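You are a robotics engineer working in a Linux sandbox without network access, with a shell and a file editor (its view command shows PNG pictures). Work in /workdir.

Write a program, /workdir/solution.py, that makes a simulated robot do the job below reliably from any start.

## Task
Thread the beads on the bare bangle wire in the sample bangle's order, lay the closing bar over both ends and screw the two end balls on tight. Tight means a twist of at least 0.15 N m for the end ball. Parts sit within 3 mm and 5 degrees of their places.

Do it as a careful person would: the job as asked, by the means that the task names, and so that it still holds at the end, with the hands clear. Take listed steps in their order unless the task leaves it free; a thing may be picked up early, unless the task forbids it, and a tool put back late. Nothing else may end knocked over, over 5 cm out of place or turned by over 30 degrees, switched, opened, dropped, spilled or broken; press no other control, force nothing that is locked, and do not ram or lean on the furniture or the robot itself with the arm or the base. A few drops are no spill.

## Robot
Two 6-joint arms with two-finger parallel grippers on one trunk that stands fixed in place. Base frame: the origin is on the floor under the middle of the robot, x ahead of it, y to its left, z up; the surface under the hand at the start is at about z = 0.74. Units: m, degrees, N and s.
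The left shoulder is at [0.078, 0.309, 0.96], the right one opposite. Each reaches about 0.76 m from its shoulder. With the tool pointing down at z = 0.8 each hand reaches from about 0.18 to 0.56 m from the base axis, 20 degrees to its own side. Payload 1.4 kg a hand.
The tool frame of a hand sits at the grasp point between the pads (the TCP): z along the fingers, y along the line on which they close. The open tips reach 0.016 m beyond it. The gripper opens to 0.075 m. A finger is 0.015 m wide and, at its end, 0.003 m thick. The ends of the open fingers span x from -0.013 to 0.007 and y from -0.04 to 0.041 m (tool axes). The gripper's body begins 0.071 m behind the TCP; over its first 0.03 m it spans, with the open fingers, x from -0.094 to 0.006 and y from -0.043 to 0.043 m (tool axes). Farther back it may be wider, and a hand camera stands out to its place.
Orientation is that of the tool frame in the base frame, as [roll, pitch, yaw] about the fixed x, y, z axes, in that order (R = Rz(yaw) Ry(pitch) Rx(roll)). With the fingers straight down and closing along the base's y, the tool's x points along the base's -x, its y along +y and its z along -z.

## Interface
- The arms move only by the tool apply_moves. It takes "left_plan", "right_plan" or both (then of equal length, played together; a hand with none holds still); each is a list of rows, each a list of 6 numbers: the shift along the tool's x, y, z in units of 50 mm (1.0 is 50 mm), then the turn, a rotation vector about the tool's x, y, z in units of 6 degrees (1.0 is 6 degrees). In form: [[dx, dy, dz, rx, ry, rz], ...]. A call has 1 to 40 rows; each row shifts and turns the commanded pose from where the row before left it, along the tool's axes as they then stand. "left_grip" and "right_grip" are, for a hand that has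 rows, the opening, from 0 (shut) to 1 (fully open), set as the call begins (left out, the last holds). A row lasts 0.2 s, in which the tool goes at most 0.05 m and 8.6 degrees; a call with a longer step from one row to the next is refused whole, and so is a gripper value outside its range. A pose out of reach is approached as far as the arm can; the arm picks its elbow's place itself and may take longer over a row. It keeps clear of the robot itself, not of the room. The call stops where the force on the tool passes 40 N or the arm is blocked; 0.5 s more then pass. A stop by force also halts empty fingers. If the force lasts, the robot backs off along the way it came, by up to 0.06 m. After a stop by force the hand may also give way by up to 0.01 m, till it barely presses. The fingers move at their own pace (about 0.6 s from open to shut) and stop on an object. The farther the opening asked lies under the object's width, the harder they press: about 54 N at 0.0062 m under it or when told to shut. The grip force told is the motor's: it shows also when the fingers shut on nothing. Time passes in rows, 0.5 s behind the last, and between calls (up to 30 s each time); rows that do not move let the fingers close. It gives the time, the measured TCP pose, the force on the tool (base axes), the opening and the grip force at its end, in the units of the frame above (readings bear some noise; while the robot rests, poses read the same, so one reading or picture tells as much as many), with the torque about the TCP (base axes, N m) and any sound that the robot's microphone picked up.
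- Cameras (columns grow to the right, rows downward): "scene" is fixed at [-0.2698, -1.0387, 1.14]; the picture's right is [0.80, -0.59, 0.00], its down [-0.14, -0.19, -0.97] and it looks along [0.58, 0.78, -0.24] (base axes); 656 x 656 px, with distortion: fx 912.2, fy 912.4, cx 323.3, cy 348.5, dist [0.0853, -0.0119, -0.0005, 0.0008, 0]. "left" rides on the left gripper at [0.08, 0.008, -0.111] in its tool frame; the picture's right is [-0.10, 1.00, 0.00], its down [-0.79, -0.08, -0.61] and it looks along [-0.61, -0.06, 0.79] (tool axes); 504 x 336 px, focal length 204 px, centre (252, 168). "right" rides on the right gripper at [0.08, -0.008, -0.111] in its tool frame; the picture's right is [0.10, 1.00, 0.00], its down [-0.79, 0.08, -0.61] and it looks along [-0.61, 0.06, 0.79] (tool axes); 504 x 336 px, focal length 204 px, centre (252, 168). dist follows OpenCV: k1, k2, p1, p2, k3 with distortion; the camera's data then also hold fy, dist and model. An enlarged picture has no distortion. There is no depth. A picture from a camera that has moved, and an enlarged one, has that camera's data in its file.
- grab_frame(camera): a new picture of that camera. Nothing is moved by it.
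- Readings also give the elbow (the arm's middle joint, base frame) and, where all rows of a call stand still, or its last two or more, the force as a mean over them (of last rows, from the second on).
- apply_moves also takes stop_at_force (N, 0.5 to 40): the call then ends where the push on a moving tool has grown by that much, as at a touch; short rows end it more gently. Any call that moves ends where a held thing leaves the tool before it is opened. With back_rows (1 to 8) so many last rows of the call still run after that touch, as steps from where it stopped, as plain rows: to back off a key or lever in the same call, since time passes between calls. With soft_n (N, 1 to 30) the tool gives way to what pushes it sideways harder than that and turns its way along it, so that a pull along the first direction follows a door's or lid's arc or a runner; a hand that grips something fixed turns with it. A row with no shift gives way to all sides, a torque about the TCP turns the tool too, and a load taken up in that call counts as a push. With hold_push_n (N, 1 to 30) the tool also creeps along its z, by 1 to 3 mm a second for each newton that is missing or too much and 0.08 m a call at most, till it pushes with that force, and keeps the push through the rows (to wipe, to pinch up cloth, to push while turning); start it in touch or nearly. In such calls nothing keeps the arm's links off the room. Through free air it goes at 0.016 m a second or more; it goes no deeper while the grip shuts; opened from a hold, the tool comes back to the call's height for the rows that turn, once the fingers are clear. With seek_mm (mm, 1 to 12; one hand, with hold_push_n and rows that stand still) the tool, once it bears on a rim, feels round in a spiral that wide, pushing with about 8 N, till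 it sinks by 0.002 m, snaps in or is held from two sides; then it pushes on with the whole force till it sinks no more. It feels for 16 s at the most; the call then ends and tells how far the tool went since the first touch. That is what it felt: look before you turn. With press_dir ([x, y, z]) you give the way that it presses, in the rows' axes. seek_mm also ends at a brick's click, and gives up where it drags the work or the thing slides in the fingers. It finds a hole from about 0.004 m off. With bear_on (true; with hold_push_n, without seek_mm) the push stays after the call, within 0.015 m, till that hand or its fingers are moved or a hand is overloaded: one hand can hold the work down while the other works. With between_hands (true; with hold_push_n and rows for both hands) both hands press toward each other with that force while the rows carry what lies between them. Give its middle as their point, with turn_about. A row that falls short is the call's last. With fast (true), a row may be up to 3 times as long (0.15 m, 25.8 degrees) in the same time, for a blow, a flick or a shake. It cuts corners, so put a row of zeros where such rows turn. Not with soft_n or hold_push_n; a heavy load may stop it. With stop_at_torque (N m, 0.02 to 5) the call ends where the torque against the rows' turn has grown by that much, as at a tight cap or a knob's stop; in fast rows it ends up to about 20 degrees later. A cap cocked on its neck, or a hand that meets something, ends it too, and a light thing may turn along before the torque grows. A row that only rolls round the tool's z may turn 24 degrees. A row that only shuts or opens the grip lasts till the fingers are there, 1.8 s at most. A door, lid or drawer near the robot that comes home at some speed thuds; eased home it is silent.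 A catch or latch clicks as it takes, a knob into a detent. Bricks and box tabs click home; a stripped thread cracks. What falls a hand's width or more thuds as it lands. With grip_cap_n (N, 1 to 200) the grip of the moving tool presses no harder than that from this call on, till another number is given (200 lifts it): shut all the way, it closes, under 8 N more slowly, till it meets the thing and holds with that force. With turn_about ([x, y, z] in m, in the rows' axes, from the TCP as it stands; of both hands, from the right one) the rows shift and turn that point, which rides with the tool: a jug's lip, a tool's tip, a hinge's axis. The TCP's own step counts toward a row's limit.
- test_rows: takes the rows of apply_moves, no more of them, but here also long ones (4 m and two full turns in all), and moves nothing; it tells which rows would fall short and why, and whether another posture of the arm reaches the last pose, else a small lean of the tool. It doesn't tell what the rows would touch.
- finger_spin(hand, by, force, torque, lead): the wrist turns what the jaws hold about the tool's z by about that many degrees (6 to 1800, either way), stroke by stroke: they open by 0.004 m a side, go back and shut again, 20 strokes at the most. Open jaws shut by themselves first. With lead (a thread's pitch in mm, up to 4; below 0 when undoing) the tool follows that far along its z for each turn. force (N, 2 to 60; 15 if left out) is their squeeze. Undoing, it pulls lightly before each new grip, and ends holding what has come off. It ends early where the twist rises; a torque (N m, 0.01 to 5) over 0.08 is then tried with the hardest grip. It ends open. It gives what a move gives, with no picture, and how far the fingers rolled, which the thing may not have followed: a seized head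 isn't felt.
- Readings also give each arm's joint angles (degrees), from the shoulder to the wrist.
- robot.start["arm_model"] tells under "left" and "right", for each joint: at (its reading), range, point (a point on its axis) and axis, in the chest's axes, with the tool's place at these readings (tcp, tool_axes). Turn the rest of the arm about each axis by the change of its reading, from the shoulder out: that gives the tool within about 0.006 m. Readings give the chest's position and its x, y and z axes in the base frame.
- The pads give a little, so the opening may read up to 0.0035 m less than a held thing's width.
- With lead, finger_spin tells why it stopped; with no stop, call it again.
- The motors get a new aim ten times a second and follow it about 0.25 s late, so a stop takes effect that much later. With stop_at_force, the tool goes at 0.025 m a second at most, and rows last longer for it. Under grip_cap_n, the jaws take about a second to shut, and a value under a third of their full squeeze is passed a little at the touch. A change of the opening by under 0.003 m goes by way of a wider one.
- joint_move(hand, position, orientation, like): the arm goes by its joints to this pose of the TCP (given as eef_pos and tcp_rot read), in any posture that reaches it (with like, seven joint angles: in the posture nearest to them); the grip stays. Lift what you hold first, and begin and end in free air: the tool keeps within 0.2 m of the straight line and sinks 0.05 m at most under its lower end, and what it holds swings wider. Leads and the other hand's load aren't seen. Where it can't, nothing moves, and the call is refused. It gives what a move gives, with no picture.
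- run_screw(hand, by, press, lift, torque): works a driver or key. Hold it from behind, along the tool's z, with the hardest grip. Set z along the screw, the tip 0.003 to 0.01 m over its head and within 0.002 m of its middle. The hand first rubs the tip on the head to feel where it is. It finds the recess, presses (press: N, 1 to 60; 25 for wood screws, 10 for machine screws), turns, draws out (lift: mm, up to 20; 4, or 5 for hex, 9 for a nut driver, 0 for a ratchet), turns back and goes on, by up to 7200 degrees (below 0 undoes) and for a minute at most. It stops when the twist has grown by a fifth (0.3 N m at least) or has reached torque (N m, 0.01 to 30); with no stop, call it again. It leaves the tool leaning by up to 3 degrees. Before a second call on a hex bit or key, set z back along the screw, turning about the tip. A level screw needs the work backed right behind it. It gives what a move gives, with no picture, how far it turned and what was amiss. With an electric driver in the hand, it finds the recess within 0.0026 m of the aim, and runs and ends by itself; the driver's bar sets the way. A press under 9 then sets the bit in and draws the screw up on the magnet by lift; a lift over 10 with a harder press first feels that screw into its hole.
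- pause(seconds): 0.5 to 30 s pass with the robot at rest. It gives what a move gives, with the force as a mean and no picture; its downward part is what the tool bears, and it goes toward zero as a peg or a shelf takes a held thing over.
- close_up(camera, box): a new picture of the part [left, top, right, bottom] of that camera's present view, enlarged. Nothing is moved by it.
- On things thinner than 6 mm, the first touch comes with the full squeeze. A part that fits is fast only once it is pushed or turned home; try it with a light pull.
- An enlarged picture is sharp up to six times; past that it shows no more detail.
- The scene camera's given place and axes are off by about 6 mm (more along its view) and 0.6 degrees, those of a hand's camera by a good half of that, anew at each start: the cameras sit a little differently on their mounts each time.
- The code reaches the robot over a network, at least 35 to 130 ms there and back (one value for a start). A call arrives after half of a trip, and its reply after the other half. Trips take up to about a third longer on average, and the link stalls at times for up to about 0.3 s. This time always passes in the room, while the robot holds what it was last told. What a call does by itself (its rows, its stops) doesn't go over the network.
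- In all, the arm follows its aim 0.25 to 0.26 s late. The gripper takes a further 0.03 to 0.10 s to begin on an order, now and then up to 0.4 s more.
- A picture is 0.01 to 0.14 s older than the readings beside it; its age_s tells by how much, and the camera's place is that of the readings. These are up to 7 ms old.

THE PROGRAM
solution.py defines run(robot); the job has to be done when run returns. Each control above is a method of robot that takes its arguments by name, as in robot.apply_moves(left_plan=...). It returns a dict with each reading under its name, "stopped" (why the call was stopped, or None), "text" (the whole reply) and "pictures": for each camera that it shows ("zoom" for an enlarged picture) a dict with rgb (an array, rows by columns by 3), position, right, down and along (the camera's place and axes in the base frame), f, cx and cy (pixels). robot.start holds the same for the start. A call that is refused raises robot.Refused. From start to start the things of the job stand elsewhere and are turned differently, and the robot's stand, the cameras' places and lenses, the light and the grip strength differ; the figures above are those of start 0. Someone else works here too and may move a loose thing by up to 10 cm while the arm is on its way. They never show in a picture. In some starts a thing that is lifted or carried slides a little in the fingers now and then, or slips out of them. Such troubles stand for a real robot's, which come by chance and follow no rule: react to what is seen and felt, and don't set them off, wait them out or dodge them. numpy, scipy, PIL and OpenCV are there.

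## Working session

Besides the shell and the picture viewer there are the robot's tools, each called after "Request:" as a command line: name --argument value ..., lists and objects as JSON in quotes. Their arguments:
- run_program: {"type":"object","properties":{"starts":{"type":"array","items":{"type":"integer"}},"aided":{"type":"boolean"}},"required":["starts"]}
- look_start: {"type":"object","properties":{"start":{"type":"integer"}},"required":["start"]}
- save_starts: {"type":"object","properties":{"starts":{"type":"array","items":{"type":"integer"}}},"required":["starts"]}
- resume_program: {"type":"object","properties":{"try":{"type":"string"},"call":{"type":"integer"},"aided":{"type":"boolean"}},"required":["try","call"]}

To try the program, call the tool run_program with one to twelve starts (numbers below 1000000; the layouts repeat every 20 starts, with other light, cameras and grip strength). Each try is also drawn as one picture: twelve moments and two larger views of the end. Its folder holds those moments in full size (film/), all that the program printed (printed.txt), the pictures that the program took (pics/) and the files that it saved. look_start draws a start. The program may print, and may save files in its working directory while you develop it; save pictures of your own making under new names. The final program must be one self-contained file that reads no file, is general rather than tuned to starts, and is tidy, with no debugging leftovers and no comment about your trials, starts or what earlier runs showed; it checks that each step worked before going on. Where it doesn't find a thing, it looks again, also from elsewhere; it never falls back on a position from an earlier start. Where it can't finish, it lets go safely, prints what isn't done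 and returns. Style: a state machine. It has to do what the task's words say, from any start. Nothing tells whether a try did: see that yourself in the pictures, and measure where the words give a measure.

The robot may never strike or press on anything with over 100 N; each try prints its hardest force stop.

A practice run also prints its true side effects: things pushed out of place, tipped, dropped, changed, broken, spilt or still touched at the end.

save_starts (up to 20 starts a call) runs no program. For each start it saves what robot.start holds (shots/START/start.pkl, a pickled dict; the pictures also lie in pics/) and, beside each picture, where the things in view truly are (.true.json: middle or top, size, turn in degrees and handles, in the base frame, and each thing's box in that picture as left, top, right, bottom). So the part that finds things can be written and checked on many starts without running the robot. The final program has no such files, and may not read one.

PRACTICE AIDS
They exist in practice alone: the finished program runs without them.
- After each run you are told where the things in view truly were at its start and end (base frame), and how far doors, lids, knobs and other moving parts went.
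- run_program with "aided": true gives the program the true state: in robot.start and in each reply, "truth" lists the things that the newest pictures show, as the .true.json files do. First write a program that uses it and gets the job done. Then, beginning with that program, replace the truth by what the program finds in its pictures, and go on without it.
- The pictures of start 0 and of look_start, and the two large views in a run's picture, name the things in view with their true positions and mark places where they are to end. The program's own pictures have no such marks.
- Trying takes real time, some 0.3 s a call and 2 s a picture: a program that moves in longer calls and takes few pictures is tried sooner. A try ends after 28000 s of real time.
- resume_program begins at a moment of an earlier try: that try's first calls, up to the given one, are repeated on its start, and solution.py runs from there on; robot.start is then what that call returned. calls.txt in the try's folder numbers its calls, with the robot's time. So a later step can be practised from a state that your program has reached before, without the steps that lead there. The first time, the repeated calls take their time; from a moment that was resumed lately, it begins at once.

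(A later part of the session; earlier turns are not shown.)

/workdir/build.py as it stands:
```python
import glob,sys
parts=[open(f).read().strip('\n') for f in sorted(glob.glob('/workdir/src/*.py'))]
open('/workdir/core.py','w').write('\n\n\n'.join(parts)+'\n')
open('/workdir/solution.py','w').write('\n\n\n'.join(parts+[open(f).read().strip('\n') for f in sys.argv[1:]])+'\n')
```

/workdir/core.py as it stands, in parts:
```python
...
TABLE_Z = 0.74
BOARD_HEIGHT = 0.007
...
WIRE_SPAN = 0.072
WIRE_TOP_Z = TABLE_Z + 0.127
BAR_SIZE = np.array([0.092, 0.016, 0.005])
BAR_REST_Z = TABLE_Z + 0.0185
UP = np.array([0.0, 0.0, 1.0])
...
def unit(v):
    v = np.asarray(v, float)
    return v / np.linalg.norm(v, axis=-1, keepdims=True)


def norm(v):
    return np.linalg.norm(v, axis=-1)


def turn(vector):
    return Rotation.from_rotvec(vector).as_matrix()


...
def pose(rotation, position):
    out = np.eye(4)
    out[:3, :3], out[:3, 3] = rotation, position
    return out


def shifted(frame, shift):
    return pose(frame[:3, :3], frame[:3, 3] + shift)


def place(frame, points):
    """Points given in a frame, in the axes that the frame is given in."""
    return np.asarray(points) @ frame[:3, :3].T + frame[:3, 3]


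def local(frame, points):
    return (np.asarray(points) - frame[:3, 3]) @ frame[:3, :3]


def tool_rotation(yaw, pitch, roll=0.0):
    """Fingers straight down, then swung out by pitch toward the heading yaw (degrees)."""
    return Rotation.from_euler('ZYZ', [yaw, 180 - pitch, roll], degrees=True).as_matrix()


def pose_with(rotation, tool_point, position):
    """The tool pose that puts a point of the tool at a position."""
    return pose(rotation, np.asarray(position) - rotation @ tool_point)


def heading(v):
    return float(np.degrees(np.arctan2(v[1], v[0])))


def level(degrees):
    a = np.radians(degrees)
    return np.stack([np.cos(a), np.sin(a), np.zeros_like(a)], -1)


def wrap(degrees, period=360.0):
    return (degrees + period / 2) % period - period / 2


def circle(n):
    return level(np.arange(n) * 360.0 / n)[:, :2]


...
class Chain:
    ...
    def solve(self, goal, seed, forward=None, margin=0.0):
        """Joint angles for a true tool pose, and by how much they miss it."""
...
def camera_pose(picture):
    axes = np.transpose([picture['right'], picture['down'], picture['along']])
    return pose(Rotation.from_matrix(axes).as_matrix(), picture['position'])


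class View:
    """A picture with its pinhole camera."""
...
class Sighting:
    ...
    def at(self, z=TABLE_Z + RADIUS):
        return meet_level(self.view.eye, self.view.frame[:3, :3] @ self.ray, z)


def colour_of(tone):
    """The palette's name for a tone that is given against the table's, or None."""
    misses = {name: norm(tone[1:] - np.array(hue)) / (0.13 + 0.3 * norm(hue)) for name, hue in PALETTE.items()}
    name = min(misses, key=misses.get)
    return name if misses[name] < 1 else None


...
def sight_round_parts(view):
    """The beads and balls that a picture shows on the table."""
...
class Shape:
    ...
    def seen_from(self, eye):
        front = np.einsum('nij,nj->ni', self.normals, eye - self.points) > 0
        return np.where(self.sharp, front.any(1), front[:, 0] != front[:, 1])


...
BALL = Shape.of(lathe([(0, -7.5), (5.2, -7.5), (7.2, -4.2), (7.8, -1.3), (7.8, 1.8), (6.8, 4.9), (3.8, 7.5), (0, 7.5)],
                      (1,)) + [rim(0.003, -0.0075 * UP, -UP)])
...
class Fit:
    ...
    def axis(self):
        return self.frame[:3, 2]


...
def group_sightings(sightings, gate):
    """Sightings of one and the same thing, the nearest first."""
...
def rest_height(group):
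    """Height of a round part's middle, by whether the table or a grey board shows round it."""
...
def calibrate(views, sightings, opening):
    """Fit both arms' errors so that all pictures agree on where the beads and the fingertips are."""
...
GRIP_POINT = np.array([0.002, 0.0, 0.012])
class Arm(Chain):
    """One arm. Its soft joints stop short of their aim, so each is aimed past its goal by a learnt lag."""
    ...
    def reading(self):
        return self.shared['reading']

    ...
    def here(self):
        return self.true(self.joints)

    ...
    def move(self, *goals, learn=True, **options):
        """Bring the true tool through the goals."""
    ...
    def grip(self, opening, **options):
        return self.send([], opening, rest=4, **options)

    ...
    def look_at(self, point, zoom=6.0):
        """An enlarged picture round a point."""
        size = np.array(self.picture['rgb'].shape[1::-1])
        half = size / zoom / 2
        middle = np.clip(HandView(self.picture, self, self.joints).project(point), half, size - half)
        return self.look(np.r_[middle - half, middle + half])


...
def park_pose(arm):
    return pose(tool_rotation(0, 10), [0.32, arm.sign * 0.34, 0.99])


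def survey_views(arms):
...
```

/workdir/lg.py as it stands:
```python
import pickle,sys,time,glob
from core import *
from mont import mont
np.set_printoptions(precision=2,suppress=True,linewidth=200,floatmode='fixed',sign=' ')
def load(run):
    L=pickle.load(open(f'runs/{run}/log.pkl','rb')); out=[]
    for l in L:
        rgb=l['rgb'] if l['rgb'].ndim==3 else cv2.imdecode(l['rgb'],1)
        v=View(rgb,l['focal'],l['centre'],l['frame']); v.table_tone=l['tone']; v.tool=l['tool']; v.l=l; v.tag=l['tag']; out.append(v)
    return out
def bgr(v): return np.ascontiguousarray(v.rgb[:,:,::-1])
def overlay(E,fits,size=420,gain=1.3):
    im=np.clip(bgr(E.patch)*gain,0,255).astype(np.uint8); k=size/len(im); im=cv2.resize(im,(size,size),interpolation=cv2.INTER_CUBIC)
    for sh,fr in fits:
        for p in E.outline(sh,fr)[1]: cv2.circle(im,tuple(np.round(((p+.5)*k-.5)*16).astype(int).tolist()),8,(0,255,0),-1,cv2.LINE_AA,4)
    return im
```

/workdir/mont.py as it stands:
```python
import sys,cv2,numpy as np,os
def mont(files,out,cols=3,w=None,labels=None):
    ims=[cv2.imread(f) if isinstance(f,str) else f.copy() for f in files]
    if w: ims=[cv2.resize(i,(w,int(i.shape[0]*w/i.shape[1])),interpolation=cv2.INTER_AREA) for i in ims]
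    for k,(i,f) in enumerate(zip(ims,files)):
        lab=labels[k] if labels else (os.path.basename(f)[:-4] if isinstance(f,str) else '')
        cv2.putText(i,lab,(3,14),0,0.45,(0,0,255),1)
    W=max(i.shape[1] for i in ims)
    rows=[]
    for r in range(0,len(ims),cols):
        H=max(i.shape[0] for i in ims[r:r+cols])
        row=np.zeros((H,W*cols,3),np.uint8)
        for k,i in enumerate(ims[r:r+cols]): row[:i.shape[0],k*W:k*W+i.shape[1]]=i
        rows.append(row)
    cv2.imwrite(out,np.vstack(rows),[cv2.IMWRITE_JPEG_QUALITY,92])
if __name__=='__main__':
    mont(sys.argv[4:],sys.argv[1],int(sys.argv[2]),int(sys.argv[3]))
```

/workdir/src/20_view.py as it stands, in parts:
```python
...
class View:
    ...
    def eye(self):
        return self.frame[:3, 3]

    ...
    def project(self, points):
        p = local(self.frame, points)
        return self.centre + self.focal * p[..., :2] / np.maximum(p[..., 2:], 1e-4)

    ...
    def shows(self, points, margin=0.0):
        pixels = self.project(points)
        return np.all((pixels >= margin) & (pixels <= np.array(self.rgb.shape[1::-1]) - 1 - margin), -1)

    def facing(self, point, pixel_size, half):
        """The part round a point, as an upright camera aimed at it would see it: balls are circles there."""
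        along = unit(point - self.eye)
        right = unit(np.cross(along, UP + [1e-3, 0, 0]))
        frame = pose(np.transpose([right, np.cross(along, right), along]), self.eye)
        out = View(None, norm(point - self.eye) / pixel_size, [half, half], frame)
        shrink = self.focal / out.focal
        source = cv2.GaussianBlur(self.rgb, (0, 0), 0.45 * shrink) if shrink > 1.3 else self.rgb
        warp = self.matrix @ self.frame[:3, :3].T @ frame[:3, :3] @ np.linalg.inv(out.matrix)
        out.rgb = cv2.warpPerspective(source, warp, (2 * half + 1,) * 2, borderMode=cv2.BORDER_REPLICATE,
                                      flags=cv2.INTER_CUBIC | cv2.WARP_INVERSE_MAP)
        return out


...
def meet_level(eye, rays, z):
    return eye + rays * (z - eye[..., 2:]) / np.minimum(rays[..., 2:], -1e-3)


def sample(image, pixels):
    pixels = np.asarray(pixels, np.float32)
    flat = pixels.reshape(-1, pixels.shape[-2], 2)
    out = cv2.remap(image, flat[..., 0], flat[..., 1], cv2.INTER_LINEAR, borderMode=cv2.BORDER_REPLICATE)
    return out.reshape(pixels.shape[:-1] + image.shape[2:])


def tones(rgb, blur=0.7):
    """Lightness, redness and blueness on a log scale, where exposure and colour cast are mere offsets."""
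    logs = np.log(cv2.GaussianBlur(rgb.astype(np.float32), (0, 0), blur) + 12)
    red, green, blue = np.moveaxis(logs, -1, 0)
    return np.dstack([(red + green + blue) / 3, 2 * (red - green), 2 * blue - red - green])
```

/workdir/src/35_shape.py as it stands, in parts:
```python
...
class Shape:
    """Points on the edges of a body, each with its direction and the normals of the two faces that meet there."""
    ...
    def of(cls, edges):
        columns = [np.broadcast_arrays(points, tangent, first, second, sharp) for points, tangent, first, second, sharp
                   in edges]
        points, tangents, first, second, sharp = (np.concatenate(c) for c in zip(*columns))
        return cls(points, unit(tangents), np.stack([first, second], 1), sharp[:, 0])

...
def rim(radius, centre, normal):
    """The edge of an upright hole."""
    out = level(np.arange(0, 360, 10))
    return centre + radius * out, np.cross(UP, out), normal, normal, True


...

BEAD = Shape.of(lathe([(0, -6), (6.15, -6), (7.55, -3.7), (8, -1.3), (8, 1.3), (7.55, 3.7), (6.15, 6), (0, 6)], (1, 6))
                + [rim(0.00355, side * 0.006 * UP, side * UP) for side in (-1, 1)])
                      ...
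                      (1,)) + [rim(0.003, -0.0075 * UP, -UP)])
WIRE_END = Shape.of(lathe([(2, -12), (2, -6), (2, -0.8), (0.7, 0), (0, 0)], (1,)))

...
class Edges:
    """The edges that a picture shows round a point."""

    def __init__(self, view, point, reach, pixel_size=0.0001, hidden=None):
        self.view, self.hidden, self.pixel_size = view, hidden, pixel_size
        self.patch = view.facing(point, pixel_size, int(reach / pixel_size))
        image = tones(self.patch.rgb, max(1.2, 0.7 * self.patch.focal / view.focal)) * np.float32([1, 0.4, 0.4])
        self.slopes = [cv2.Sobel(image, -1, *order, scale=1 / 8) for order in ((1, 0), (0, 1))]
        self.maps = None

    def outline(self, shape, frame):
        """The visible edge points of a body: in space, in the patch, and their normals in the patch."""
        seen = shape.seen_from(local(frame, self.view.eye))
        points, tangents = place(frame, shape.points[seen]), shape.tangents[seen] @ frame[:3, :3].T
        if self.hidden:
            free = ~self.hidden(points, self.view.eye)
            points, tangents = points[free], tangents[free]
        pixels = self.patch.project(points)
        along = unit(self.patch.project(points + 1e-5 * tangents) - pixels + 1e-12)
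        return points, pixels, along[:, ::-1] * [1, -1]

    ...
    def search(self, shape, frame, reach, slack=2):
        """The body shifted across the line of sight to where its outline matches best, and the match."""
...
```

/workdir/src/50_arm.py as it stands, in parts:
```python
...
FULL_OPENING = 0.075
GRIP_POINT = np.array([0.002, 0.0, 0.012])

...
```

```bash
cd /workdir && python3 - <<'EOF'
import re
p='src/20_view.py'; s=open(p).read()
s=s.replace('''    def facing(self''','''    def covered(self, bodies, margin):
        """The mask of convex bodies, each given by its corners, with a margin in pixels."""
        mask = np.zeros(self.rgb.shape[:2], np.uint8)
        for corners in bodies:
            hull = cv2.convexHull(np.clip(self.project(corners), -2e4, 2e4).astype(np.int32))
            cv2.polylines(cv2.fillConvexPoly(mask, hull, 1), [hull], True, 1, 2 * margin)
        return mask

    def facing(self''')
open(p,'w').write(s)
p='src/35_shape.py'; s=open(p).read()
s=s.replace('''pixel_size=0.0001, hidden=None):
        self.view, self.hidden, self.pixel_size = view, hidden, pixel_size
        self.patch = view.facing(point, pixel_size, int(reach / pixel_size))
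''','''pixel_size=0.0001, in_front=()):
        self.view, self.pixel_size = view, pixel_size
        self.patch = view.facing(point, pixel_size, int(reach / pixel_size))
        self.hidden = self.patch.covered(in_front, int(0.001 / pixel_size))
''')
s=s.replace('''        if self.hidden:
            free = ~self.hidden(points, self.view.eye)
            points, tangents = points[free], tangents[free]
''','''        free = sample(self.hidden, self.patch.project(points)) == 0
        points, tangents = points[free], tangents[free]
''')
s=s.replace('''BEAD = Shape''','''def cuboid(size):
    edges = []
    for along, first, second in (np.roll(np.eye(3), k, 0) for k in range(3)):
        steps = np.arange(0.001, size @ along, 0.0015 if size @ along > 0.03 else 0.0007)[:, None] - size @ along / 2
        for a, b in itertools.product((first, -first), (second, -second)):
            edges.append(((a + b) * size / 2 + steps * along, along, a, b, True))
    return edges


BEAD = Shape''')
s=s.replace('''WIRE_END = ''','''BAR_HOLES = np.outer([-0.5, 0.5], [WIRE_SPAN, 0, 0])
BAR = Shape.of(cuboid(BAR_SIZE) + [rim(0.0032, hole + UP * BAR_SIZE / 2, UP) for hole in BAR_HOLES])
WIRE_END = ''')
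open(p,'w').write(s)
p='src/10_kin.py'; s=open(p).read()
s+='''

def finger_corners(opening, side):
    """The corners of one finger (tool axes)."""
    outline = [(0.007, 0.016, 0.003), (-0.006, 0.016, 0.003), (-0.075, -0.06, 0.0055), (0.007, -0.06, 0.0055)]
    return np.array([[x, side * (opening / 2 + t), z] for x, z, thick in outline for t in (0, thick)])
'''
open(p,'w').write(s)
p='src/50_arm.py'; s=open(p).read()
s=s.replace("[0.002, 0.0, 0.012]","[0.0025, 0.0, 0.0125]")
open(p,'w').write(s)
EOF
cat > src/45_layout.py <<'EOF'
# ---------------------------------------------------------------- the things on the table

STAND_RADIUS = 0.05
STAND_TOP_Z = TABLE_Z + 0.012
BOARD_SIZE = np.array([0.22, 0.17])
# Middles of the beads on one side of a bangle, from the charm up: to the side and above the charm's middle.
BEAD_PLACES = np.array([(18.5, 6), (29, 14), (35, 25.5), (36, 38), (36, 50), (36, 62)]) / 1000
SAMPLE_CHARM_Z = TABLE_Z + 0.07


@dataclass(eq=False)
class Block:
    """An upright box with round corners, which the hands keep clear of."""
    middle: np.ndarray
    top: float
    size: tuple = (0.0, 0.0)
    yaw: float = 0.0
    radius: float = 0.0

    def beside(self, points):
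        axes = level(np.array([self.yaw, self.yaw + 90]))
        out = np.abs((points - self.middle) @ axes.T) - np.divide(self.size, 2)
        return norm(np.maximum(out, 0)) + np.minimum(out.max(-1), 0) - self.radius

    def gap(self, points):
        return np.maximum(self.beside(points), points[..., 2] - self.top)


class TopView:
    """The table from above, put together from the hands' pictures."""
    CELL = 0.002

    def __init__(self, views, opening):
        self.views = views
        self.tones = [tones(v.rgb) - np.float32(v.table_tone) for v in views]
        self.open = [1 - v.covered([place(v.tool, finger_corners(opening, s)) for s in (-1, 1)], 8) for v in views]

    def patches(self, test, z, share=0.6, smooth=3):
        """The patches on a level whose tones pass a test in most pictures, the largest first."""
        grid = np.stack(np.meshgrid(np.arange(0.16, 0.92, self.CELL), np.arange(-0.8, 0.8, self.CELL), z), -1)[:, :, 0]
        passed, shown = np.zeros((2,) + grid.shape[:2])
        for view, image, free in zip(self.views, self.tones, self.open):
            pixels = view.project(grid)
            weight = sample(free, pixels) * view.shows(grid)
            passed += weight * sample(test(image).astype(np.float32), pixels)
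            shown += weight
        mask = (passed > share * shown + 1e-3).astype(np.uint8)
        for operation in (cv2.MORPH_CLOSE, cv2.MORPH_OPEN):
            mask = cv2.morphologyEx(mask, operation, cv2.getStructuringElement(cv2.MORPH_ELLIPSE, (smooth, smooth)))
        outlines = cv2.findContours(mask, cv2.RETR_EXTERNAL, cv2.CHAIN_APPROX_SIMPLE)[0]
        blocks = []
        for outline in sorted(outlines, key=cv2.contourArea, reverse=True):
            middle, size, yaw = cv2.minAreaRect(grid[outline[:, 0, 1], outline[:, 0, 0], :2].astype(np.float32))
            blocks.append(Block(np.r_[middle, z], z, (max(size), min(size)), wrap(yaw + 90 * (size[1] > size[0]), 180)))
        return blocks

    def stand(self):
        for patch in self.patches(lambda t: (t[..., 1] < -0.8) & (np.abs(t[..., 2] - 0.6) < 0.7), STAND_TOP_Z, smooth=13):
            if np.abs(np.array(patch.size) - 2 * STAND_RADIUS).max() < 0.014 and abs(patch.middle[1]) < 0.35:
                return Block(patch.middle, STAND_TOP_Z, radius=STAND_RADIUS)
        return None

    def boards(self):
        patches = self.patches(lambda t: (t[..., 0] < -0.15) & (norm(t[..., 1:] - [-0.05, 0.42]) < 0.2),
                               TABLE_Z + BOARD_HEIGHT, 0.5, 11)
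        return [Block(p.middle, p.top, BOARD_SIZE, p.yaw) for p in patches
                if np.abs(p.size - BOARD_SIZE + 0.018).max() < 0.02]

    def cups(self):
        patches = self.patches(lambda t: norm(t[..., 1:]) > 0.7, TABLE_Z + 0.04, 0.8, 15)
        return [Block(p.middle, TABLE_Z + 0.11, (p.size[0] - p.size[1], 0), p.yaw, p.size[1] / 2) for p in patches
                if 0.04 < p.size[1] < 0.16 and abs(p.middle[1]) > 0.35]

    def bar(self):
        best = None
        for patch in self.patches(lambda t: (t[..., 2] < -0.55) | (t[..., 0] < -1.1), BAR_REST_Z, 0.5, 5):
            shown = [v for v in self.views if v.shows(patch.middle, 40)]
            if shown and 0.05 < patch.size[0] < 0.135 and patch.size[1] < 0.05:
                view = min(shown, key=lambda v: norm(v.eye - patch.middle))
                fit = find_bar(view, patch.middle, patch.yaw + np.arange(-15, 16, 3), 0.025, 0.0005)
                best = max(best or fit, fit, key=lambda f: f.support)
        return best.frame if best and best.support > 0.45 else None

    def sample_bangle(self):
        """The sample's frame (x toward its back board) and the colours on its two sides, from the charm up."""
        def spots(pairs):
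            return np.array([[0, side * y, z] for side in (1, -1) for y, z in pairs])
        beads = spots(BEAD_PLACES)
        signs = [(spots([(0, 0)]), lambda t: t[..., 1] > 0.7),
                 (spots([(0.01, 0.0705), (0.025, 0.0705), (0.036, 0.08)]), lambda t: t[..., 2] < -0.6),
                 (spots([(0.005, 0.028), (0.018, 0.033), (0.021, 0.043), (0.021, 0.053)]), is_charcoal),
                 (beads, lambda t: ~is_charcoal(t))]
        hearts = [p.middle for p in self.patches(signs[0][1], SAMPLE_CHARM_Z, 0.3, 1) if p.size[0] < 0.03]
        if not hearts:
            return None
        masks = [[cv2.GaussianBlur(test(image) * np.float32(free), (0, 0), 1.8) for _, test in signs]
                 for image, free in zip(self.tones, self.open)]

        def match(i, frames):
            points = [np.einsum('fij,nj->fni', frames[:, :3, :3], p) + frames[:, None, :3, 3] for p, _ in signs]
            return np.prod([(sample(m, self.views[i].project(p)) * self.views[i].shows(p)).mean(1) + 0.05
                            for m, p in zip(masks[i], points)], 0)

        def best(frames, indices):
            scores = sum(match(i, np.array(frames)) for i in indices)
            return frames[scores.argmax()], scores.max()

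        steps = np.arange(-0.006, 0.0061, 0.002)
        turns = turn(np.outer(np.radians(np.arange(-70, 71, 5)), UP))
        every = range(len(self.views))
        frame, _ = best([pose(r, heart) for heart in hearts for r in turns], every)
        frame, _ = best([pose(r, frame[:3, 3] + [x, y, 0]) for x in steps for y in steps for r in turns], every)
        readings = []
        for i, view in enumerate(self.views):
            exact, score = best([frame @ pose(np.eye(3), [0, y, z]) for y in steps / 1.5 for z in steps / 1.5], [i])
            pixels = view.project(place(exact, beads))
            if score > 0.1 and sample(self.open[i], pixels).all():
                readings.append(sample(self.tones[i], pixels))
        colours = [colour_of(tone) for tone in np.median(readings, 0)] if readings else [None]
        if not all(colours):
            return None
        colours = ['yellow' if c == 'ball' else c for c in colours]
        return frame, [colours[:len(BEAD_PLACES)], colours[len(BEAD_PLACES):]]


def is_charcoal(tone):
    return (tone[..., 0] < -0.65) & (norm(tone[..., 1:] - [0, 0.25]) < 0.5)


def find_bar(view, middle, yaws, reach, pixel_size):
    """Fit the closing bar, which lies flat near a place with one of these headings."""
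    edges = Edges(view, middle, reach + 0.056, pixel_size)
    frame, _ = max((edges.search(BAR, pose(turn(np.radians(yaw) * UP), middle), reach) for yaw in yaws),
                   key=lambda found: found[1])
    frame[:3, 3] = meet_level(view.eye, frame[:3, 3] - view.eye, middle[2])
    return edges.fit(BAR, frame, depth=0.005, spin=5)
EOF
python3 build.py && cat > an13.py <<'EOF'
from lg import *
ims=[]
for s in (1,4,6,7,8,9,11,14,15,17):
    tr,ch,V,S=pickle.load(open(f'tmp/cal_{s}.pkl','rb')); t=time.time()
    T=TopView(V,0.075); st=T.stand(); B=T.boards(); C=T.cups(); bar=T.bar(); t1=time.time(); sm=T.sample_bangle()
    tb=[x for x in tr.values() if 'bar' in x['name'] and 'wire' not in x['name']][0]
    print(s,f'{t1-t:.1f} {time.time()-t1:.1f}',st.middle[:2]*1e3,[(b.middle[:2].round(3).tolist(),round(b.yaw)) for b in B],len(C),'bar',None if bar is None else ((bar[:3,3]-tb['centre'])*1e3,round(wrap(heading(bar[:3,0])-tb['yaw'],180),1)))
    print('    ',None if sm is None else (sm[0][:2,3],round(heading(sm[0][:3,0])),[''.join(c[:2] for c in side) for side in sm[1]]))
    if bar is not None:
        v=min([v for v in V if v.shows(bar[:3,3],40)],key=lambda v:norm(v.eye-bar[:3,3])); E=Edges(v,bar[:3,3],0.06,0.0005); ims.append(overlay(E,[(BAR,bar)],340)); print('    ',E.fit(BAR,bar).support)
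mont(ims,'tmp/a.jpg',5)
EOF
python3 an13.py
```

```text
1 5.0 1.5 [496.00 -48.00] [([0.502, -0.251], -90), ([0.502, 0.166], 88)] 3 bar (array([-2.18,  6.53,  2.90]), -0.0)
     None
     0.6666666666666666
4 4.2 1.7 [ 487.32   98.90] [([0.505, 0.311], -85), ([0.487, -0.104], -86)] 4 bar (array([ 0.18,  2.46, -3.55]), 0.1)
     None
     0.6076696165191741
6 3.6 1.4 [537.40 -56.80] [([0.536, -0.259], -89), ([0.562, 0.139], 82)] 5 bar (array([-1.22, -2.37, -1.33]), -0.5)
     (array([ 0.73, -0.18]), -40, ['tewhpiyewhpu', 'tewhpiyewhpu'])
     0.7345132743362832
7 3.2 1.5 [493.50 -55.50] [([0.522, 0.144], -86), ([0.497, -0.259], -90)] 4 bar None
     (array([ 0.68, -0.23]), 5, ['tewhpiyewhpu', 'tewhpiyewhpu'])
8 4.3 1.8 [494.00 -52.00] [([0.51, -0.239], -90), ([0.5, 0.15], -90)] 4 bar (array([-0.57,  1.56, -1.51]), -0.5)
     (array([ 0.75, -0.21]), -15, ['tewhpiyewhpu', 'tewhpiyewhpu'])
     0.9174041297935103
9 4.2 1.7 [497.50 -45.50] [([0.498, -0.237], -88), ([0.502, 0.155], -90)] 4 bar (array([ 0.30,  6.52, -0.27]), 0.3)
     None
     0.7106109324758842
11 4.3 1.7 [ 491.40   56.80] [([0.506, -0.139], -84), ([0.533, 0.246], 81)] 3 bar (array([-3.22,  7.08,  0.64]), -0.2)
     (array([ 0.73, -0.12]), -20, ['tewhpiyewhpu', 'tewhpiyewhpu'])
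     0.6460176991150443
14 3.7 1.7 [ 491.50   50.50] [([0.496, 0.247], -87), ([0.494, -0.157], -88)] 4 bar (array([ 3.33,  1.00, -4.22]), -0.6)
     None
     0.5545722713864307
15 3.8 1.3 [ 480.07 -107.17] [([0.491, -0.308], -90), ([0.492, 0.096], -90)] 5 bar (array([-5.98, -3.14, -2.78]), -0.0)
     None
     0.6637168141592921
17 3.0 1.4 [539.86 -59.30] [([0.551, -0.259], -90), ([0.553, 0.145], -90)] 3 bar (array([ 4.50, -5.18, -2.57]), -0.8)
     (array([ 0.71, -0.10]), -5, ['tewhpiyewhpu', 'tewhpiyewhpu'])
     0.7964601769911505
```

View /workdir/tmp/a.jpg

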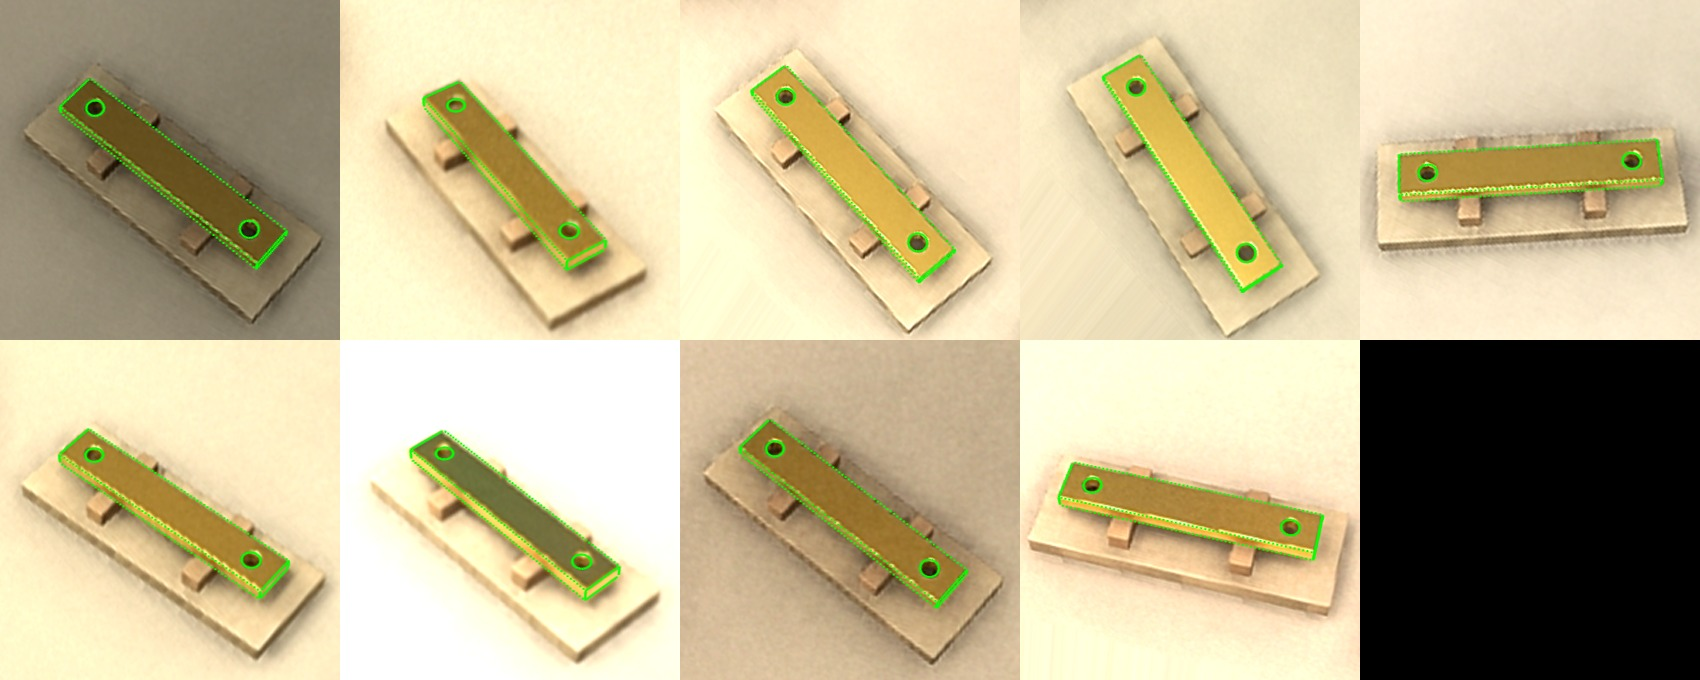

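```bash
cd /workdir && cat > dev.py <<'EOF'
import pickle, time
np.set_printoptions(precision=2, suppress=True, linewidth=200, floatmode='fixed', sign=' ')
LOG = []
TEXT = open('trace.txt', 'w')
def note(*a):
    print(f'[{len(LOG) - 1}]', *a, file=TEXT, flush=True)
def keep(tag, v, **kw):
    v.entry = dict(tag=tag, rgb=cv2.imencode('.png', v.rgb)[1], focal=v.focal, centre=v.centre, frame=v.frame, tool=getattr(v, 'tool', None),
                   tone=v.table_tone if hasattr(v, 'chain') else None, fits=[], **kw)
    LOG.append(v.entry)
    return v
def scene(robot, tag, X, size=0.035):
    p = robot.start['pictures']['scene']; v = View(p['rgb'], p['f'], [p['cx'], p['cy']], camera_pose(p))
    h = size * v.focal / norm(X - v.eye); u = np.clip(v.project(X), h, 656 - h)
    z = robot.close_up(camera='scene', box=[float(a) for a in np.r_[u - h, u + h]])['pictures']['zoom']
    return keep('S ' + tag, View(z['rgb'], z['f'], [z['cx'], z['cy']], camera_pose(z)))
import sys
def _caller():
    f = sys._getframe(2)
    while f.f_code.co_name in ('look_at', '<listcomp>', '<genexpr>', '<lambda>'): f = f.f_back
    return f.f_code.co_name
_look = Arm.look
def _look2(self, box):
    return keep(self.side[0] + ' ' + _caller(), _look(self, box), joints=self.joints, width=self.width, side=self.side)
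Arm.look = _look2
_fit = Edges.fit
def _fit2(self, shape, frame, **kw):
    f = _fit(self, shape, frame, **kw)
    name = [k for k in ('BEAD', 'BALL', 'BAR', 'WIRE_END') if globals()[k] is shape]
    if name and hasattr(self.view, 'entry'):
        self.view.entry['fits'].append((name[0], self.view.entry['frame'] @ np.linalg.inv(self.view.frame) @ f.frame, f.support))
    return f
Edges.fit = _fit2
def run(robot):
    try:
        experiment(robot)
    finally:
        pickle.dump(LOG, open('log.pkl', 'wb'))
EOF
cat > exp.py <<'EOF'
def setup(robot):
    shared = {'reading': robot.start}
    arms = [Arm(robot, s, shared) for s in ('left', 'right')]
    views = survey_views(arms)
    S = [g for v in views for g in sight_round_parts(v)]
    calibrate(views, S, 0.075)
    G = [g for g in group_sightings(S, 0.008) if len(g) > 2]
    top=TopView(views,0.075)
    return arms, [(g[0].kind,g[0].at(rest_height(g))) for g in G], top.stand(), top.boards()
def find(view,shape,frame,reach,in_front=(),**kw):
    E=Edges(view,frame[:3,3],reach+0.0135,in_front=in_front); fr,sc=E.search(shape,frame,reach); return E.fit(shape,fr,**kw)
def pick(arm,shape,X,pitch,cap=25):
    yaw=heading(X-arm.foot); R=tool_rotation(yaw,pitch)
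    arm.move(pose_with(R,GRIP_POINT,[X[0],X[1],0.93]),pose_with(R,GRIP_POINT,X+[0,0,0.04]),opening=0.032,rest=1)
    for dz,reach in ((0.016,0.015),(0.005,0.004),(0.0,0.004),(None,0.004)):
        f=find(arm.look_at(X),shape,pose(np.eye(3),X),reach,tilt=3); X=f.position
        note('pick',X*1e3,local(arm.here,X)*1e3,np.degrees(f.axis[:2]),round(f.support,2),arm.reading[arm.side+'_force'])
        if dz is not None: arm.move(pose_with(R,GRIP_POINT,X+[0,0,dz]),step=0.008,rest=1)
    h=np.linalg.inv(arm.here)@pose(np.eye(3),X)
    note('shut',arm.grip(0.0,grip_cap_n=cap),arm.width,arm.reading[arm.side+'_gripper_force'],local(arm.here,X)*1e3)
    arm.move(pose_with(R,GRIP_POINT,[X[0],X[1],0.93]))
    return h
def measure(arm,other,shape,h,tip,reach):
    info=np.zeros((3,3)); vec=np.zeros(3); shift=None; out=[]
    for a in (arm,other):
        part=arm.here@h
        v=a.look_at((tip+part[:3,3])/2,5.0 if norm(tip-part[:3,3])<0.016 else 4.0)
        t=find(v,WIRE_END,pose(np.eye(3),tip),reach if a is arm else 0.009,depth=0.005)
        if a is arm:
            tip=t.position; b=find(v,shape,part,0.004,depth=0.001,tilt=1); own=b.frame
        else:
            sh=t.position-tip; side=np.sign(local(arm.here,v.eye)[1])
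            b=find(v,shape,shifted(own,sh),0.004,[place(arm.here,finger_corners(0.016,side))+sh],depth=0.0003)
        r=unit(t.position-v.eye); I=(np.eye(3)-np.outer(r,r))/0.00015**2+np.outer(r,r)/0.003**2
        d=b.position-t.position; out.append((t,b,r,I,d))
    d=np.zeros(3)
    for it in range(2):
        info=sum(o[3] for o in out); 
        d=np.linalg.solve(info,sum(I@dd for t,b,r,I,dd in out))
    note('meas',d*1e3,[(o[4]*1e3,round(o[0].support,2),round(o[1].support,2)) for o in out],'tip',tip*1e3,'h',local(arm.here,own[:3,3])*1e3,np.degrees(own[:2,2]))
    return own[:3,3]-d,np.linalg.inv(arm.here)@own
def over(arm,other,shape,h,tip,pitch,half):
    R=tool_rotation(-35*arm.sign,pitch)
    arm.move(pose_with(R,h[:3,3],tip+[0,0,0.06]),pose_with(R,h[:3,3],tip+[0,0,half+0.018]),rest=1)
    other.move(pose(tool_rotation(35*arm.sign,35),tip-0.06*level(35*arm.sign)+0.04*UP),opening=0.06,rest=1)
    for gap in (0.010,0.005,0.003,0.0015,None):
        tip,h=measure(arm,other,shape,h,tip,0.011 if gap==0.010 else 0.004)
        if gap: arm.move(pose_with(R,h[:3,3],tip+[0,0,half+gap]),step=0.006,rest=1)
    return R,h,tip
def state(arm,h,tip,tag):
    r=arm.reading; note(tag,(place(arm.here,h[:3,3])-tip)*1e3,r[arm.side+'_force'],r[arm.side+'_moment'],arm.width,r['stopped'],r.get('sound',''))
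def experiment(robot):
    arms,P,stand,boards=setup(robot); L,Rr=arms
    def choose(arm,ball):
        def good(k,X):
            d=norm((X-arm.foot)[:2])
            return ((k=='ball')==ball and 0.27<d<0.6 and stand.beside(X)>0.04 and (X[0]<0.45 or X[1]*arm.sign>stand.middle[1]*arm.sign+0.12) and all(abs(b.beside(X))>0.025 for b in boards)
                and all(norm(X-Y)>0.035 for _,Y in P if Y is not X))
        c=[i for i,(k,X) in enumerate(P) if good(k,X)]
        return P.pop(c[0]) if c else None
    for arm,other,ball in ((L,Rr,0),(Rr,L,0),(L,Rr,0),(Rr,L,0),(L,Rr,1),(Rr,L,1)):
        c=choose(arm,ball)
        if not c: continue
        note('=====',arm.side,c)
        shape,half=(BALL,0.0075) if ball else (BEAD,0.006)
        h=pick(arm,shape,c[1],40)
        tip=np.r_[stand.middle[:2],WIRE_TOP_Z]+[0,arm.sign*0.036,0]
        R,h,tip=over(arm,other,shape,h,tip,40,half)
        for gap in ((-0.001,-0.003,-0.006) if ball else (-0.004,-0.013)):
            arm.move(pose_with(R,h[:3,3],tip+[0,0,half+gap]),step=0.003,rest=1,learn=False); state(arm,h,tip,f'in {gap}')
            arm.look_at(tip); other.look_at(tip)
        if ball:
            print(arm.reading['text'])
            pickle.dump((tip,h,arm.side,[(a.errors,a.aim,a.lag,a.table_tone) for a in arms],robot.start),open('state.pkl','wb'))
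            return
        arm.grip(0.028); arm.move(shifted(arm.here,[0,0,0.06])); other.look_at(tip-0.04*UP,2)
        arm.move(park_pose(arm)); other.move(park_pose(other))
EOF
cat > show.py <<'EOF'
import core
from lg import *
def draw(v,gain=1.0):
    im=np.clip(bgr(v)*gain,0,255).astype(np.uint8); best={}
    for name,fr,sup in v.l.get('fits',[]):
        key=(name,tuple(np.round(fr[:3,3]/0.03))) if name=='WIRE_END' else name
        if key not in best or sup>=best[key][2]: best[key]=(name,fr,sup)
    for name,fr,sup in best.values():
        sh=getattr(core,name); P=place(fr,sh.points[sh.seen_from(local(fr,v.eye))])
        for p in v.project(P)[::2 if name=='WIRE_END' else 1]: cv2.circle(im,tuple(np.round(np.clip(p,-999,999)*16).astype(int).tolist()),9,(0,255,0),-1,cv2.LINE_AA,4)
    if v.tool is not None: im=np.ascontiguousarray(im[::-1,::-1])
    return im,' '.join(f'{b[2]:.2f}' for b in best.values())
def show(items,cols=5,out='tmp/a.jpg',width=1750):
    d=[draw(v) for _,v in items]
    mont([x[0] if x[0].shape[0]<400 else x[0][110:547] for x in d],out,cols,min(504,width//cols),[f"{i} {v.tag} {x[1]}" for (i,v),x in zip(items,d)])
if __name__=='__main__':
    a=sys.argv[1:]; cols=int(a.pop()) if len(a)%2 else 5; items=[]
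    for run,idx in zip(a[::2],a[1::2]):
        L=load(run); items+=[(i,L[i]) for i in eval(idx) if i<len(L)]
    show(items,cols)
EOF
python3 build.py dev.py exp.py
```

```text
(no output)
```

Request:
run_program --starts '[9,1,0,6]'

```text
start 9: the program ran to its end; ended at 213 s after 223 calls; force stops 3, the hardest at 40 N; side effects: wb extra3 tipped; wb extra3 was pushed out of place; wb balll is still touched; wb extra3 was dropped, not set down; picture: runs/008_start9/film.png
truly, at the start (base frame, m): teal bead middle [0.326, -0.239, 0.746], turned 7.0 degrees; white bead middle [0.649, -0.292, 0.746], turned 58.0 degrees; pink bead middle [0.4, 0.0, 0.746], turned 4.0 degrees; yellow bead middle [0.55, -0.228, 0.753], turned -11.0 degrees; white bead middle [0.631, -0.342, 0.746], turned 27.0 degrees; purple bead middle [0.676, 0.252, 0.746], turned -29.0 degrees; teal bead middle [0.302, -0.093, 0.746], turned -16.0 degrees; white bead middle [0.284, 0.085, 0.746], turned -153.0 degrees; pink bead middle [0.604, -0.059, 0.746], turned -48.0 degrees; yellow bead middle [0.601, -0.103, 0.746], turned 35.0 degrees; white bead middle [0.555, -0.183, 0.753], turned 27.0 degrees; purple bead middle [0.556, 0.287, 0.746], turned -157.0 degrees; closing bar middle [0.521, 0.356, 0.758], turned -68.0 degrees; end ball middle [0.322, 0.062, 0.747], turned -11.0 degrees; end ball middle [0.455, -0.397, 0.747], turned 117.0 degrees; bead dish middle [0.478, 0.516, 0.76], turned -90.0 degrees
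truly, at the end (base frame, m): teal bead middle [0.326, -0.239, 0.746], turned 7.0 degrees; white bead middle [0.649, -0.292, 0.746], turned 58.0 degrees; pink bead middle [0.4, 0.0, 0.746], turned 4.0 degrees; yellow bead middle [0.566, -0.235, 0.753], turned -9.0 degrees; white bead middle [0.631, -0.342, 0.746], turned 27.0 degrees; purple bead middle [0.676, 0.252, 0.746], turned -29.0 degrees; teal bead middle [0.302, -0.093, 0.746], turned -16.0 degrees; white bead middle [0.284, 0.085, 0.746], turned -153.0 degrees; pink bead middle [0.604, -0.059, 0.746], turned -48.0 degrees; yellow bead middle [0.601, -0.103, 0.746], turned 35.0 degrees; white bead middle [0.566, -0.182, 0.753], turned 27.0 degrees; purple bead middle [0.54, 0.171, 0.753], turned -81.0 degrees; closing bar middle [0.521, 0.356, 0.758], turned -68.0 degrees; end ball middle [0.488, -0.007, 0.9], turned -4.0 degrees; end ball middle [0.455, -0.397, 0.747], turned 117.0 degrees; bare bangle wire middle [0.498, -0.05, 0.821], turned -90.0 degrees
clock: 212.4
left_eef_pos: [0.4796, -0.0008, 0.9113]
left_tcp_rot: [-175.8, 37.4, 149.0]
left_force: [-8.3, 6.6, 6.7]
left_moment: [-0.64, -0.58, -0.2]
left_width: 0.0147
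left_gripper_force: 24.3
left_joint angles: [34.8, 31.7, 0.0, 84.9, 25.9, 88.1, 3.0]
left_elbow: [0.1899, 0.209, 1.1852]
right_eef_pos: [0.4957, -0.0897, 0.8721]
right_tcp_rot: [-172.3, 38.4, -145.2]
right_force: [8.0, -9.1, -3.7]
right_moment: [0.43, 0.73, -0.39]
right_width: 0.0589
right_gripper_force: 0.1
right_joint angles: [27.4, 26.9, 0.0, 102.5, 11.7, 93.1, -5.8]
right_elbow: [0.1839, -0.236, 1.1951]
left joints allow a turn about the tool's z of: [0.0, -100.0]
chest position: [0.0001, -0.0001, 0.9599]
chest axes: [[1.0, 0.0, 0.0], [0.0, 1.0, 0.0], [0.0, 0.0, 1.0]]
stops so far: 3, the hardest at 40 N

start 1: the program ran to its end; ended at 229 s after 223 calls; force stops 0; side effects: none; picture: runs/008_start1/film.png
truly, at the start (base frame, m): teal bead middle [0.531, -0.195, 0.753], turned 175.0 degrees; white bead middle [0.351, -0.433, 0.746], turned 75.0 degrees; pink bead middle [0.382, 0.038, 0.746], turned 178.0 degrees; yellow bead middle [0.391, -0.218, 0.746], turned 144.0 degrees; white bead middle [0.577, -0.106, 0.746], turned 179.0 degrees; purple bead middle [0.65, -0.038, 0.746], turned -70.0 degrees; teal bead middle [0.462, -0.466, 0.746], turned 108.0 degrees; white bead middle [0.746, 0.225, 0.746], turned -71.0 degrees; pink bead middle [0.692, 0.32, 0.746], turned 156.0 degrees; yellow bead middle [0.579, 0.14, 0.753], turned 77.0 degrees; white bead middle [0.696, -0.121, 0.746], turned 42.0 degrees; purple bead middle [0.443, 0.304, 0.746], turned 25.0 degrees; closing bar middle [0.505, 0.366, 0.758], turned -109.0 degrees; end ball middle [0.395, 0.164, 0.747], turned 144.0 degrees; end ball middle [0.346, -0.208, 0.747], turned 151.0 degrees; red bead middle [0.451, -0.171, 0.753], turned -90.0 degrees
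truly, at the end (base frame, m): teal bead middle [0.531, -0.195, 0.753], turned 175.0 degrees; pink bead middle [0.382, 0.038, 0.746], turned 178.0 degrees; yellow bead middle [0.391, -0.218, 0.746], turned 144.0 degrees; white bead middle [0.577, -0.106, 0.746], turned 179.0 degrees; purple bead middle [0.65, -0.038, 0.746], turned -70.0 degrees; white bead middle [0.746, 0.225, 0.746], turned -71.0 degrees; pink bead middle [0.692, 0.32, 0.746], turned 156.0 degrees; yellow bead middle [0.579, 0.14, 0.753], turned 77.0 degrees; white bead middle [0.696, -0.121, 0.746], turned 42.0 degrees; purple bead middle [0.498, -0.021, 0.799], turned -10.0 degrees; closing bar middle [0.505, 0.366, 0.758], turned -109.0 degrees; end ball middle [0.395, 0.164, 0.747], turned 144.0 degrees; red bead middle [0.498, -0.03, 0.789], turned -116.0 degrees; bare bangle wire middle [0.498, -0.05, 0.821], turned -90.0 degrees; bangle vice middle [0.498, -0.05, 0.76], turned -90.0 degrees; red bead middle [0.451, -0.171, 0.753], turned -90.0 degrees
clock: 228.6
left_eef_pos: [0.49, -0.0127, 0.9001]
left_tcp_rot: [-177.5, 41.0, 148.6]
left_force: [2.2, 2.5, 0.4]
left_moment: [-0.24, 0.22, -0.14]
left_width: 0.0
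left_gripper_force: 0.1
left_joint angles: [35.9, 33.2, 0.0, 86.8, 18.9, 90.5, 3.4]
left_elbow: [0.1931, 0.203, 1.181]
right_eef_pos: [0.4163, -0.0732, 0.9056]
right_tcp_rot: [177.9, 31.0, -150.2]
right_force: [-4.5, -3.4, 0.7]
right_moment: [0.16, -0.28, 0.13]
right_width: 0.0601
right_gripper_force: 0.0
right_joint angles: [31.9, 16.8, 0.0, 105.1, 27.0, 88.9, 1.8]
right_elbow: [0.142, -0.249, 1.2131]
left joints allow a turn about the tool's z of: [0.0, -110.0]
chest position: [0.0, 0.0, 0.96]
chest axes: [[1.0, 0.0, 0.0], [0.0, 1.0, 0.0], [0.0, 0.0, 1.0]]
stops so far: 1

start 0: the program ran to its end; ended at 218 s after 223 calls; force stops 0; side effects: none; picture: runs/008_start0/film.png
truly, at the start (base frame, m): teal bead middle [0.436, -0.423, 0.746], turned 170.0 degrees; white bead middle [0.319, -0.256, 0.746], turned -151.0 degrees; pink bead middle [0.463, 0.197, 0.753], turned -137.0 degrees; yellow bead middle [0.604, -0.072, 0.746], turned -130.0 degrees; white bead middle [0.708, -0.31, 0.746], turned 76.0 degrees; purple bead middle [0.375, 0.134, 0.746], turned 119.0 degrees; teal bead middle [0.554, -0.345, 0.753], turned 118.0 degrees; white bead middle [0.403, -0.029, 0.746], turned 104.0 degrees; pink bead middle [0.337, 0.032, 0.746], turned -112.0 degrees; yellow bead middle [0.42, 0.022, 0.746], turned 65.0 degrees; white bead middle [0.619, -0.274, 0.746], turned -125.0 degrees; purple bead middle [0.485, 0.316, 0.746], turned 163.0 degrees; closing bar middle [0.607, 0.388, 0.758], turned -56.0 degrees; end ball middle [0.397, -0.084, 0.747], turned -155.0 degrees; end ball middle [0.35, -0.089, 0.747], turned -29.0 degrees; orange bead middle [0.454, -0.277, 0.753], turned -90.0 degrees
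truly, at the end (base frame, m): teal bead middle [0.436, -0.423, 0.746], turned 170.0 degrees; white bead middle [0.319, -0.256, 0.746], turned -151.0 degrees; pink bead middle [0.463, 0.198, 0.753], turned -137.0 degrees; yellow bead middle [0.604, -0.072, 0.746], turned -130.0 degrees; white bead middle [0.708, -0.31, 0.746], turned 76.0 degrees; purple bead middle [0.375, 0.134, 0.746], turned 119.0 degrees; teal bead middle [0.554, -0.345, 0.753], turned 118.0 degrees; white bead middle [0.403, -0.029, 0.746], turned 104.0 degrees; pink bead middle [0.337, 0.032, 0.746], turned -112.0 degrees; yellow bead middle [0.42, 0.022, 0.746], turned 65.0 degrees; white bead middle [0.619, -0.274, 0.746], turned -125.0 degrees; purple bead middle [0.509, 0.013, 0.748], turned -116.0 degrees; closing bar middle [0.607, 0.388, 0.758], turned -56.0 degrees; end ball middle [0.397, -0.084, 0.747], turned -155.0 degrees; end ball middle [0.35, -0.089, 0.747], turned -29.0 degrees; bare bangle wire middle [0.498, -0.05, 0.821], turned -90.0 degrees
clock: 217.6
left_eef_pos: [0.4956, 0.0013, 0.9257]
left_tcp_rot: [179.7, 40.4, 146.2]
left_force: [0.8, 5.9, 2.2]
left_moment: [-0.44, 0.13, -0.27]
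left_width: 0.0
left_gripper_force: 0.0
left_joint angles: [34.7, 31.6, 0.0, 83.1, 25.0, 90.9, 0.7]
left_elbow: [0.19, 0.21, 1.185]
right_eef_pos: [0.4272, -0.0716, 0.9152]
right_tcp_rot: [-179.3, 36.7, -150.6]
right_force: [-1.0, -5.7, 1.3]
right_moment: [0.52, -0.14, -0.02]
right_width: 0.0596
right_gripper_force: 0.1
right_joint angles: [32.6, 14.4, 0.0, 108.3, 20.7, 92.7, 2.6]
right_elbow: [0.132, -0.254, 1.216]
left joints allow a turn about the tool's z of: [0.0, -120.0]
chest position: [0.0002, 0.0001, 0.9601]
chest axes: [[1.0, 0.0, 0.0], [0.0, 1.0, 0.0], [0.0, 0.0, 1.0]]

start 6: the program ran to its end; ended at 230 s after 223 calls; force stops 0; side effects: none; picture: runs/008_start6/film.png
truly, at the start (base frame, m): teal bead middle [0.59, -0.29, 0.753], turned -131.0 degrees; white bead middle [0.373, -0.279, 0.746], turned -29.0 degrees; pink bead middle [0.803, 0.261, 0.746], turned 65.0 degrees; yellow bead middle [0.585, -0.199, 0.753], turned 49.0 degrees; white bead middle [0.59, -0.127, 0.748], turned 178.0 degrees; purple bead middle [0.477, 0.047, 0.753], turned 121.0 degrees; teal bead middle [0.414, -0.057, 0.746], turned -17.0 degrees; white bead middle [0.46, 0.299, 0.746], turned 106.0 degrees; pink bead middle [0.507, 0.116, 0.753], turned 76.0 degrees; yellow bead middle [0.345, -0.068, 0.746], turned 163.0 degrees; white bead middle [0.372, -0.325, 0.746], turned -175.0 degrees; purple bead middle [0.668, 0.042, 0.746], turned -87.0 degrees; closing bar middle [0.464, 0.391, 0.758], turned -102.0 degrees; end ball middle [0.378, 0.1, 0.747], turned -122.0 degrees; end ball middle [0.385, -0.147, 0.747], turned 4.0 degrees; red bead middle [0.488, -0.175, 0.753], turned -89.0 degrees
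truly, at the end (base frame, m): teal bead middle [0.59, -0.29, 0.753], turned -131.0 degrees; white bead middle [0.373, -0.279, 0.746], turned -29.0 degrees; pink bead middle [0.803, 0.261, 0.746], turned 65.0 degrees; yellow bead middle [0.585, -0.199, 0.753], turned 49.0 degrees; white bead middle [0.59, -0.127, 0.748], turned 178.0 degrees; purple bead middle [0.477, 0.047, 0.753], turned 121.0 degrees; teal bead middle [0.414, -0.057, 0.746], turned -17.0 degrees; white bead middle [0.572, 0.004, 0.746], turned 52.0 degrees; pink bead middle [0.507, 0.062, 0.753], turned -7.0 degrees; yellow bead middle [0.345, -0.068, 0.746], turned 163.0 degrees; white bead middle [0.372, -0.325, 0.746], turned -175.0 degrees; purple bead middle [0.668, 0.042, 0.746], turned -87.0 degrees; closing bar middle [0.464, 0.391, 0.758], turned -102.0 degrees; end ball middle [0.378, 0.1, 0.747], turned -122.0 degrees; end ball middle [0.385, -0.147, 0.747], turned 4.0 degrees; bare bangle wire middle [0.548, -0.05, 0.821], turned -90.0 degrees
clock: 229.6
left_eef_pos: [0.5416, -0.0128, 0.9154]
left_tcp_rot: [-179.7, 39.4, 147.6]
left_force: [-0.2, 1.9, -0.5]
left_moment: [-0.2, 0.12, -0.07]
left_width: 0.0
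left_gripper_force: 0.0
left_joint angles: [33.0, 44.3, 0.0, 64.1, 32.2, 90.1, 0.5]
left_elbow: [0.2309, 0.1891, 1.149]
left hand out of reach, approached as far as the arm can: row 1 (row 1: the arm would meet the other arm; short by 0.003 m and 0.0 degrees)
right_eef_pos: [0.4679, -0.0576, 0.9147]
right_tcp_rot: [175.3, 34.0, -151.6]
right_force: [-5.0, -4.0, 0.8]
right_moment: [0.17, -0.18, 0.0]
right_width: 0.06
right_gripper_force: 0.0
right_joint angles: [29.1, 25.0, 0.0, 92.8, 28.1, 85.7, 0.6]
right_elbow: [0.1751, -0.236, 1.1989]
left joints allow a turn about the tool's z of: [0.0, -120.0]
chest position: [-0.0001, 0.0, 0.96]
chest axes: [[1.0, 0.0, 0.0], [0.0, 1.0, 0.0], [0.0, 0.0, 1.0]]
```

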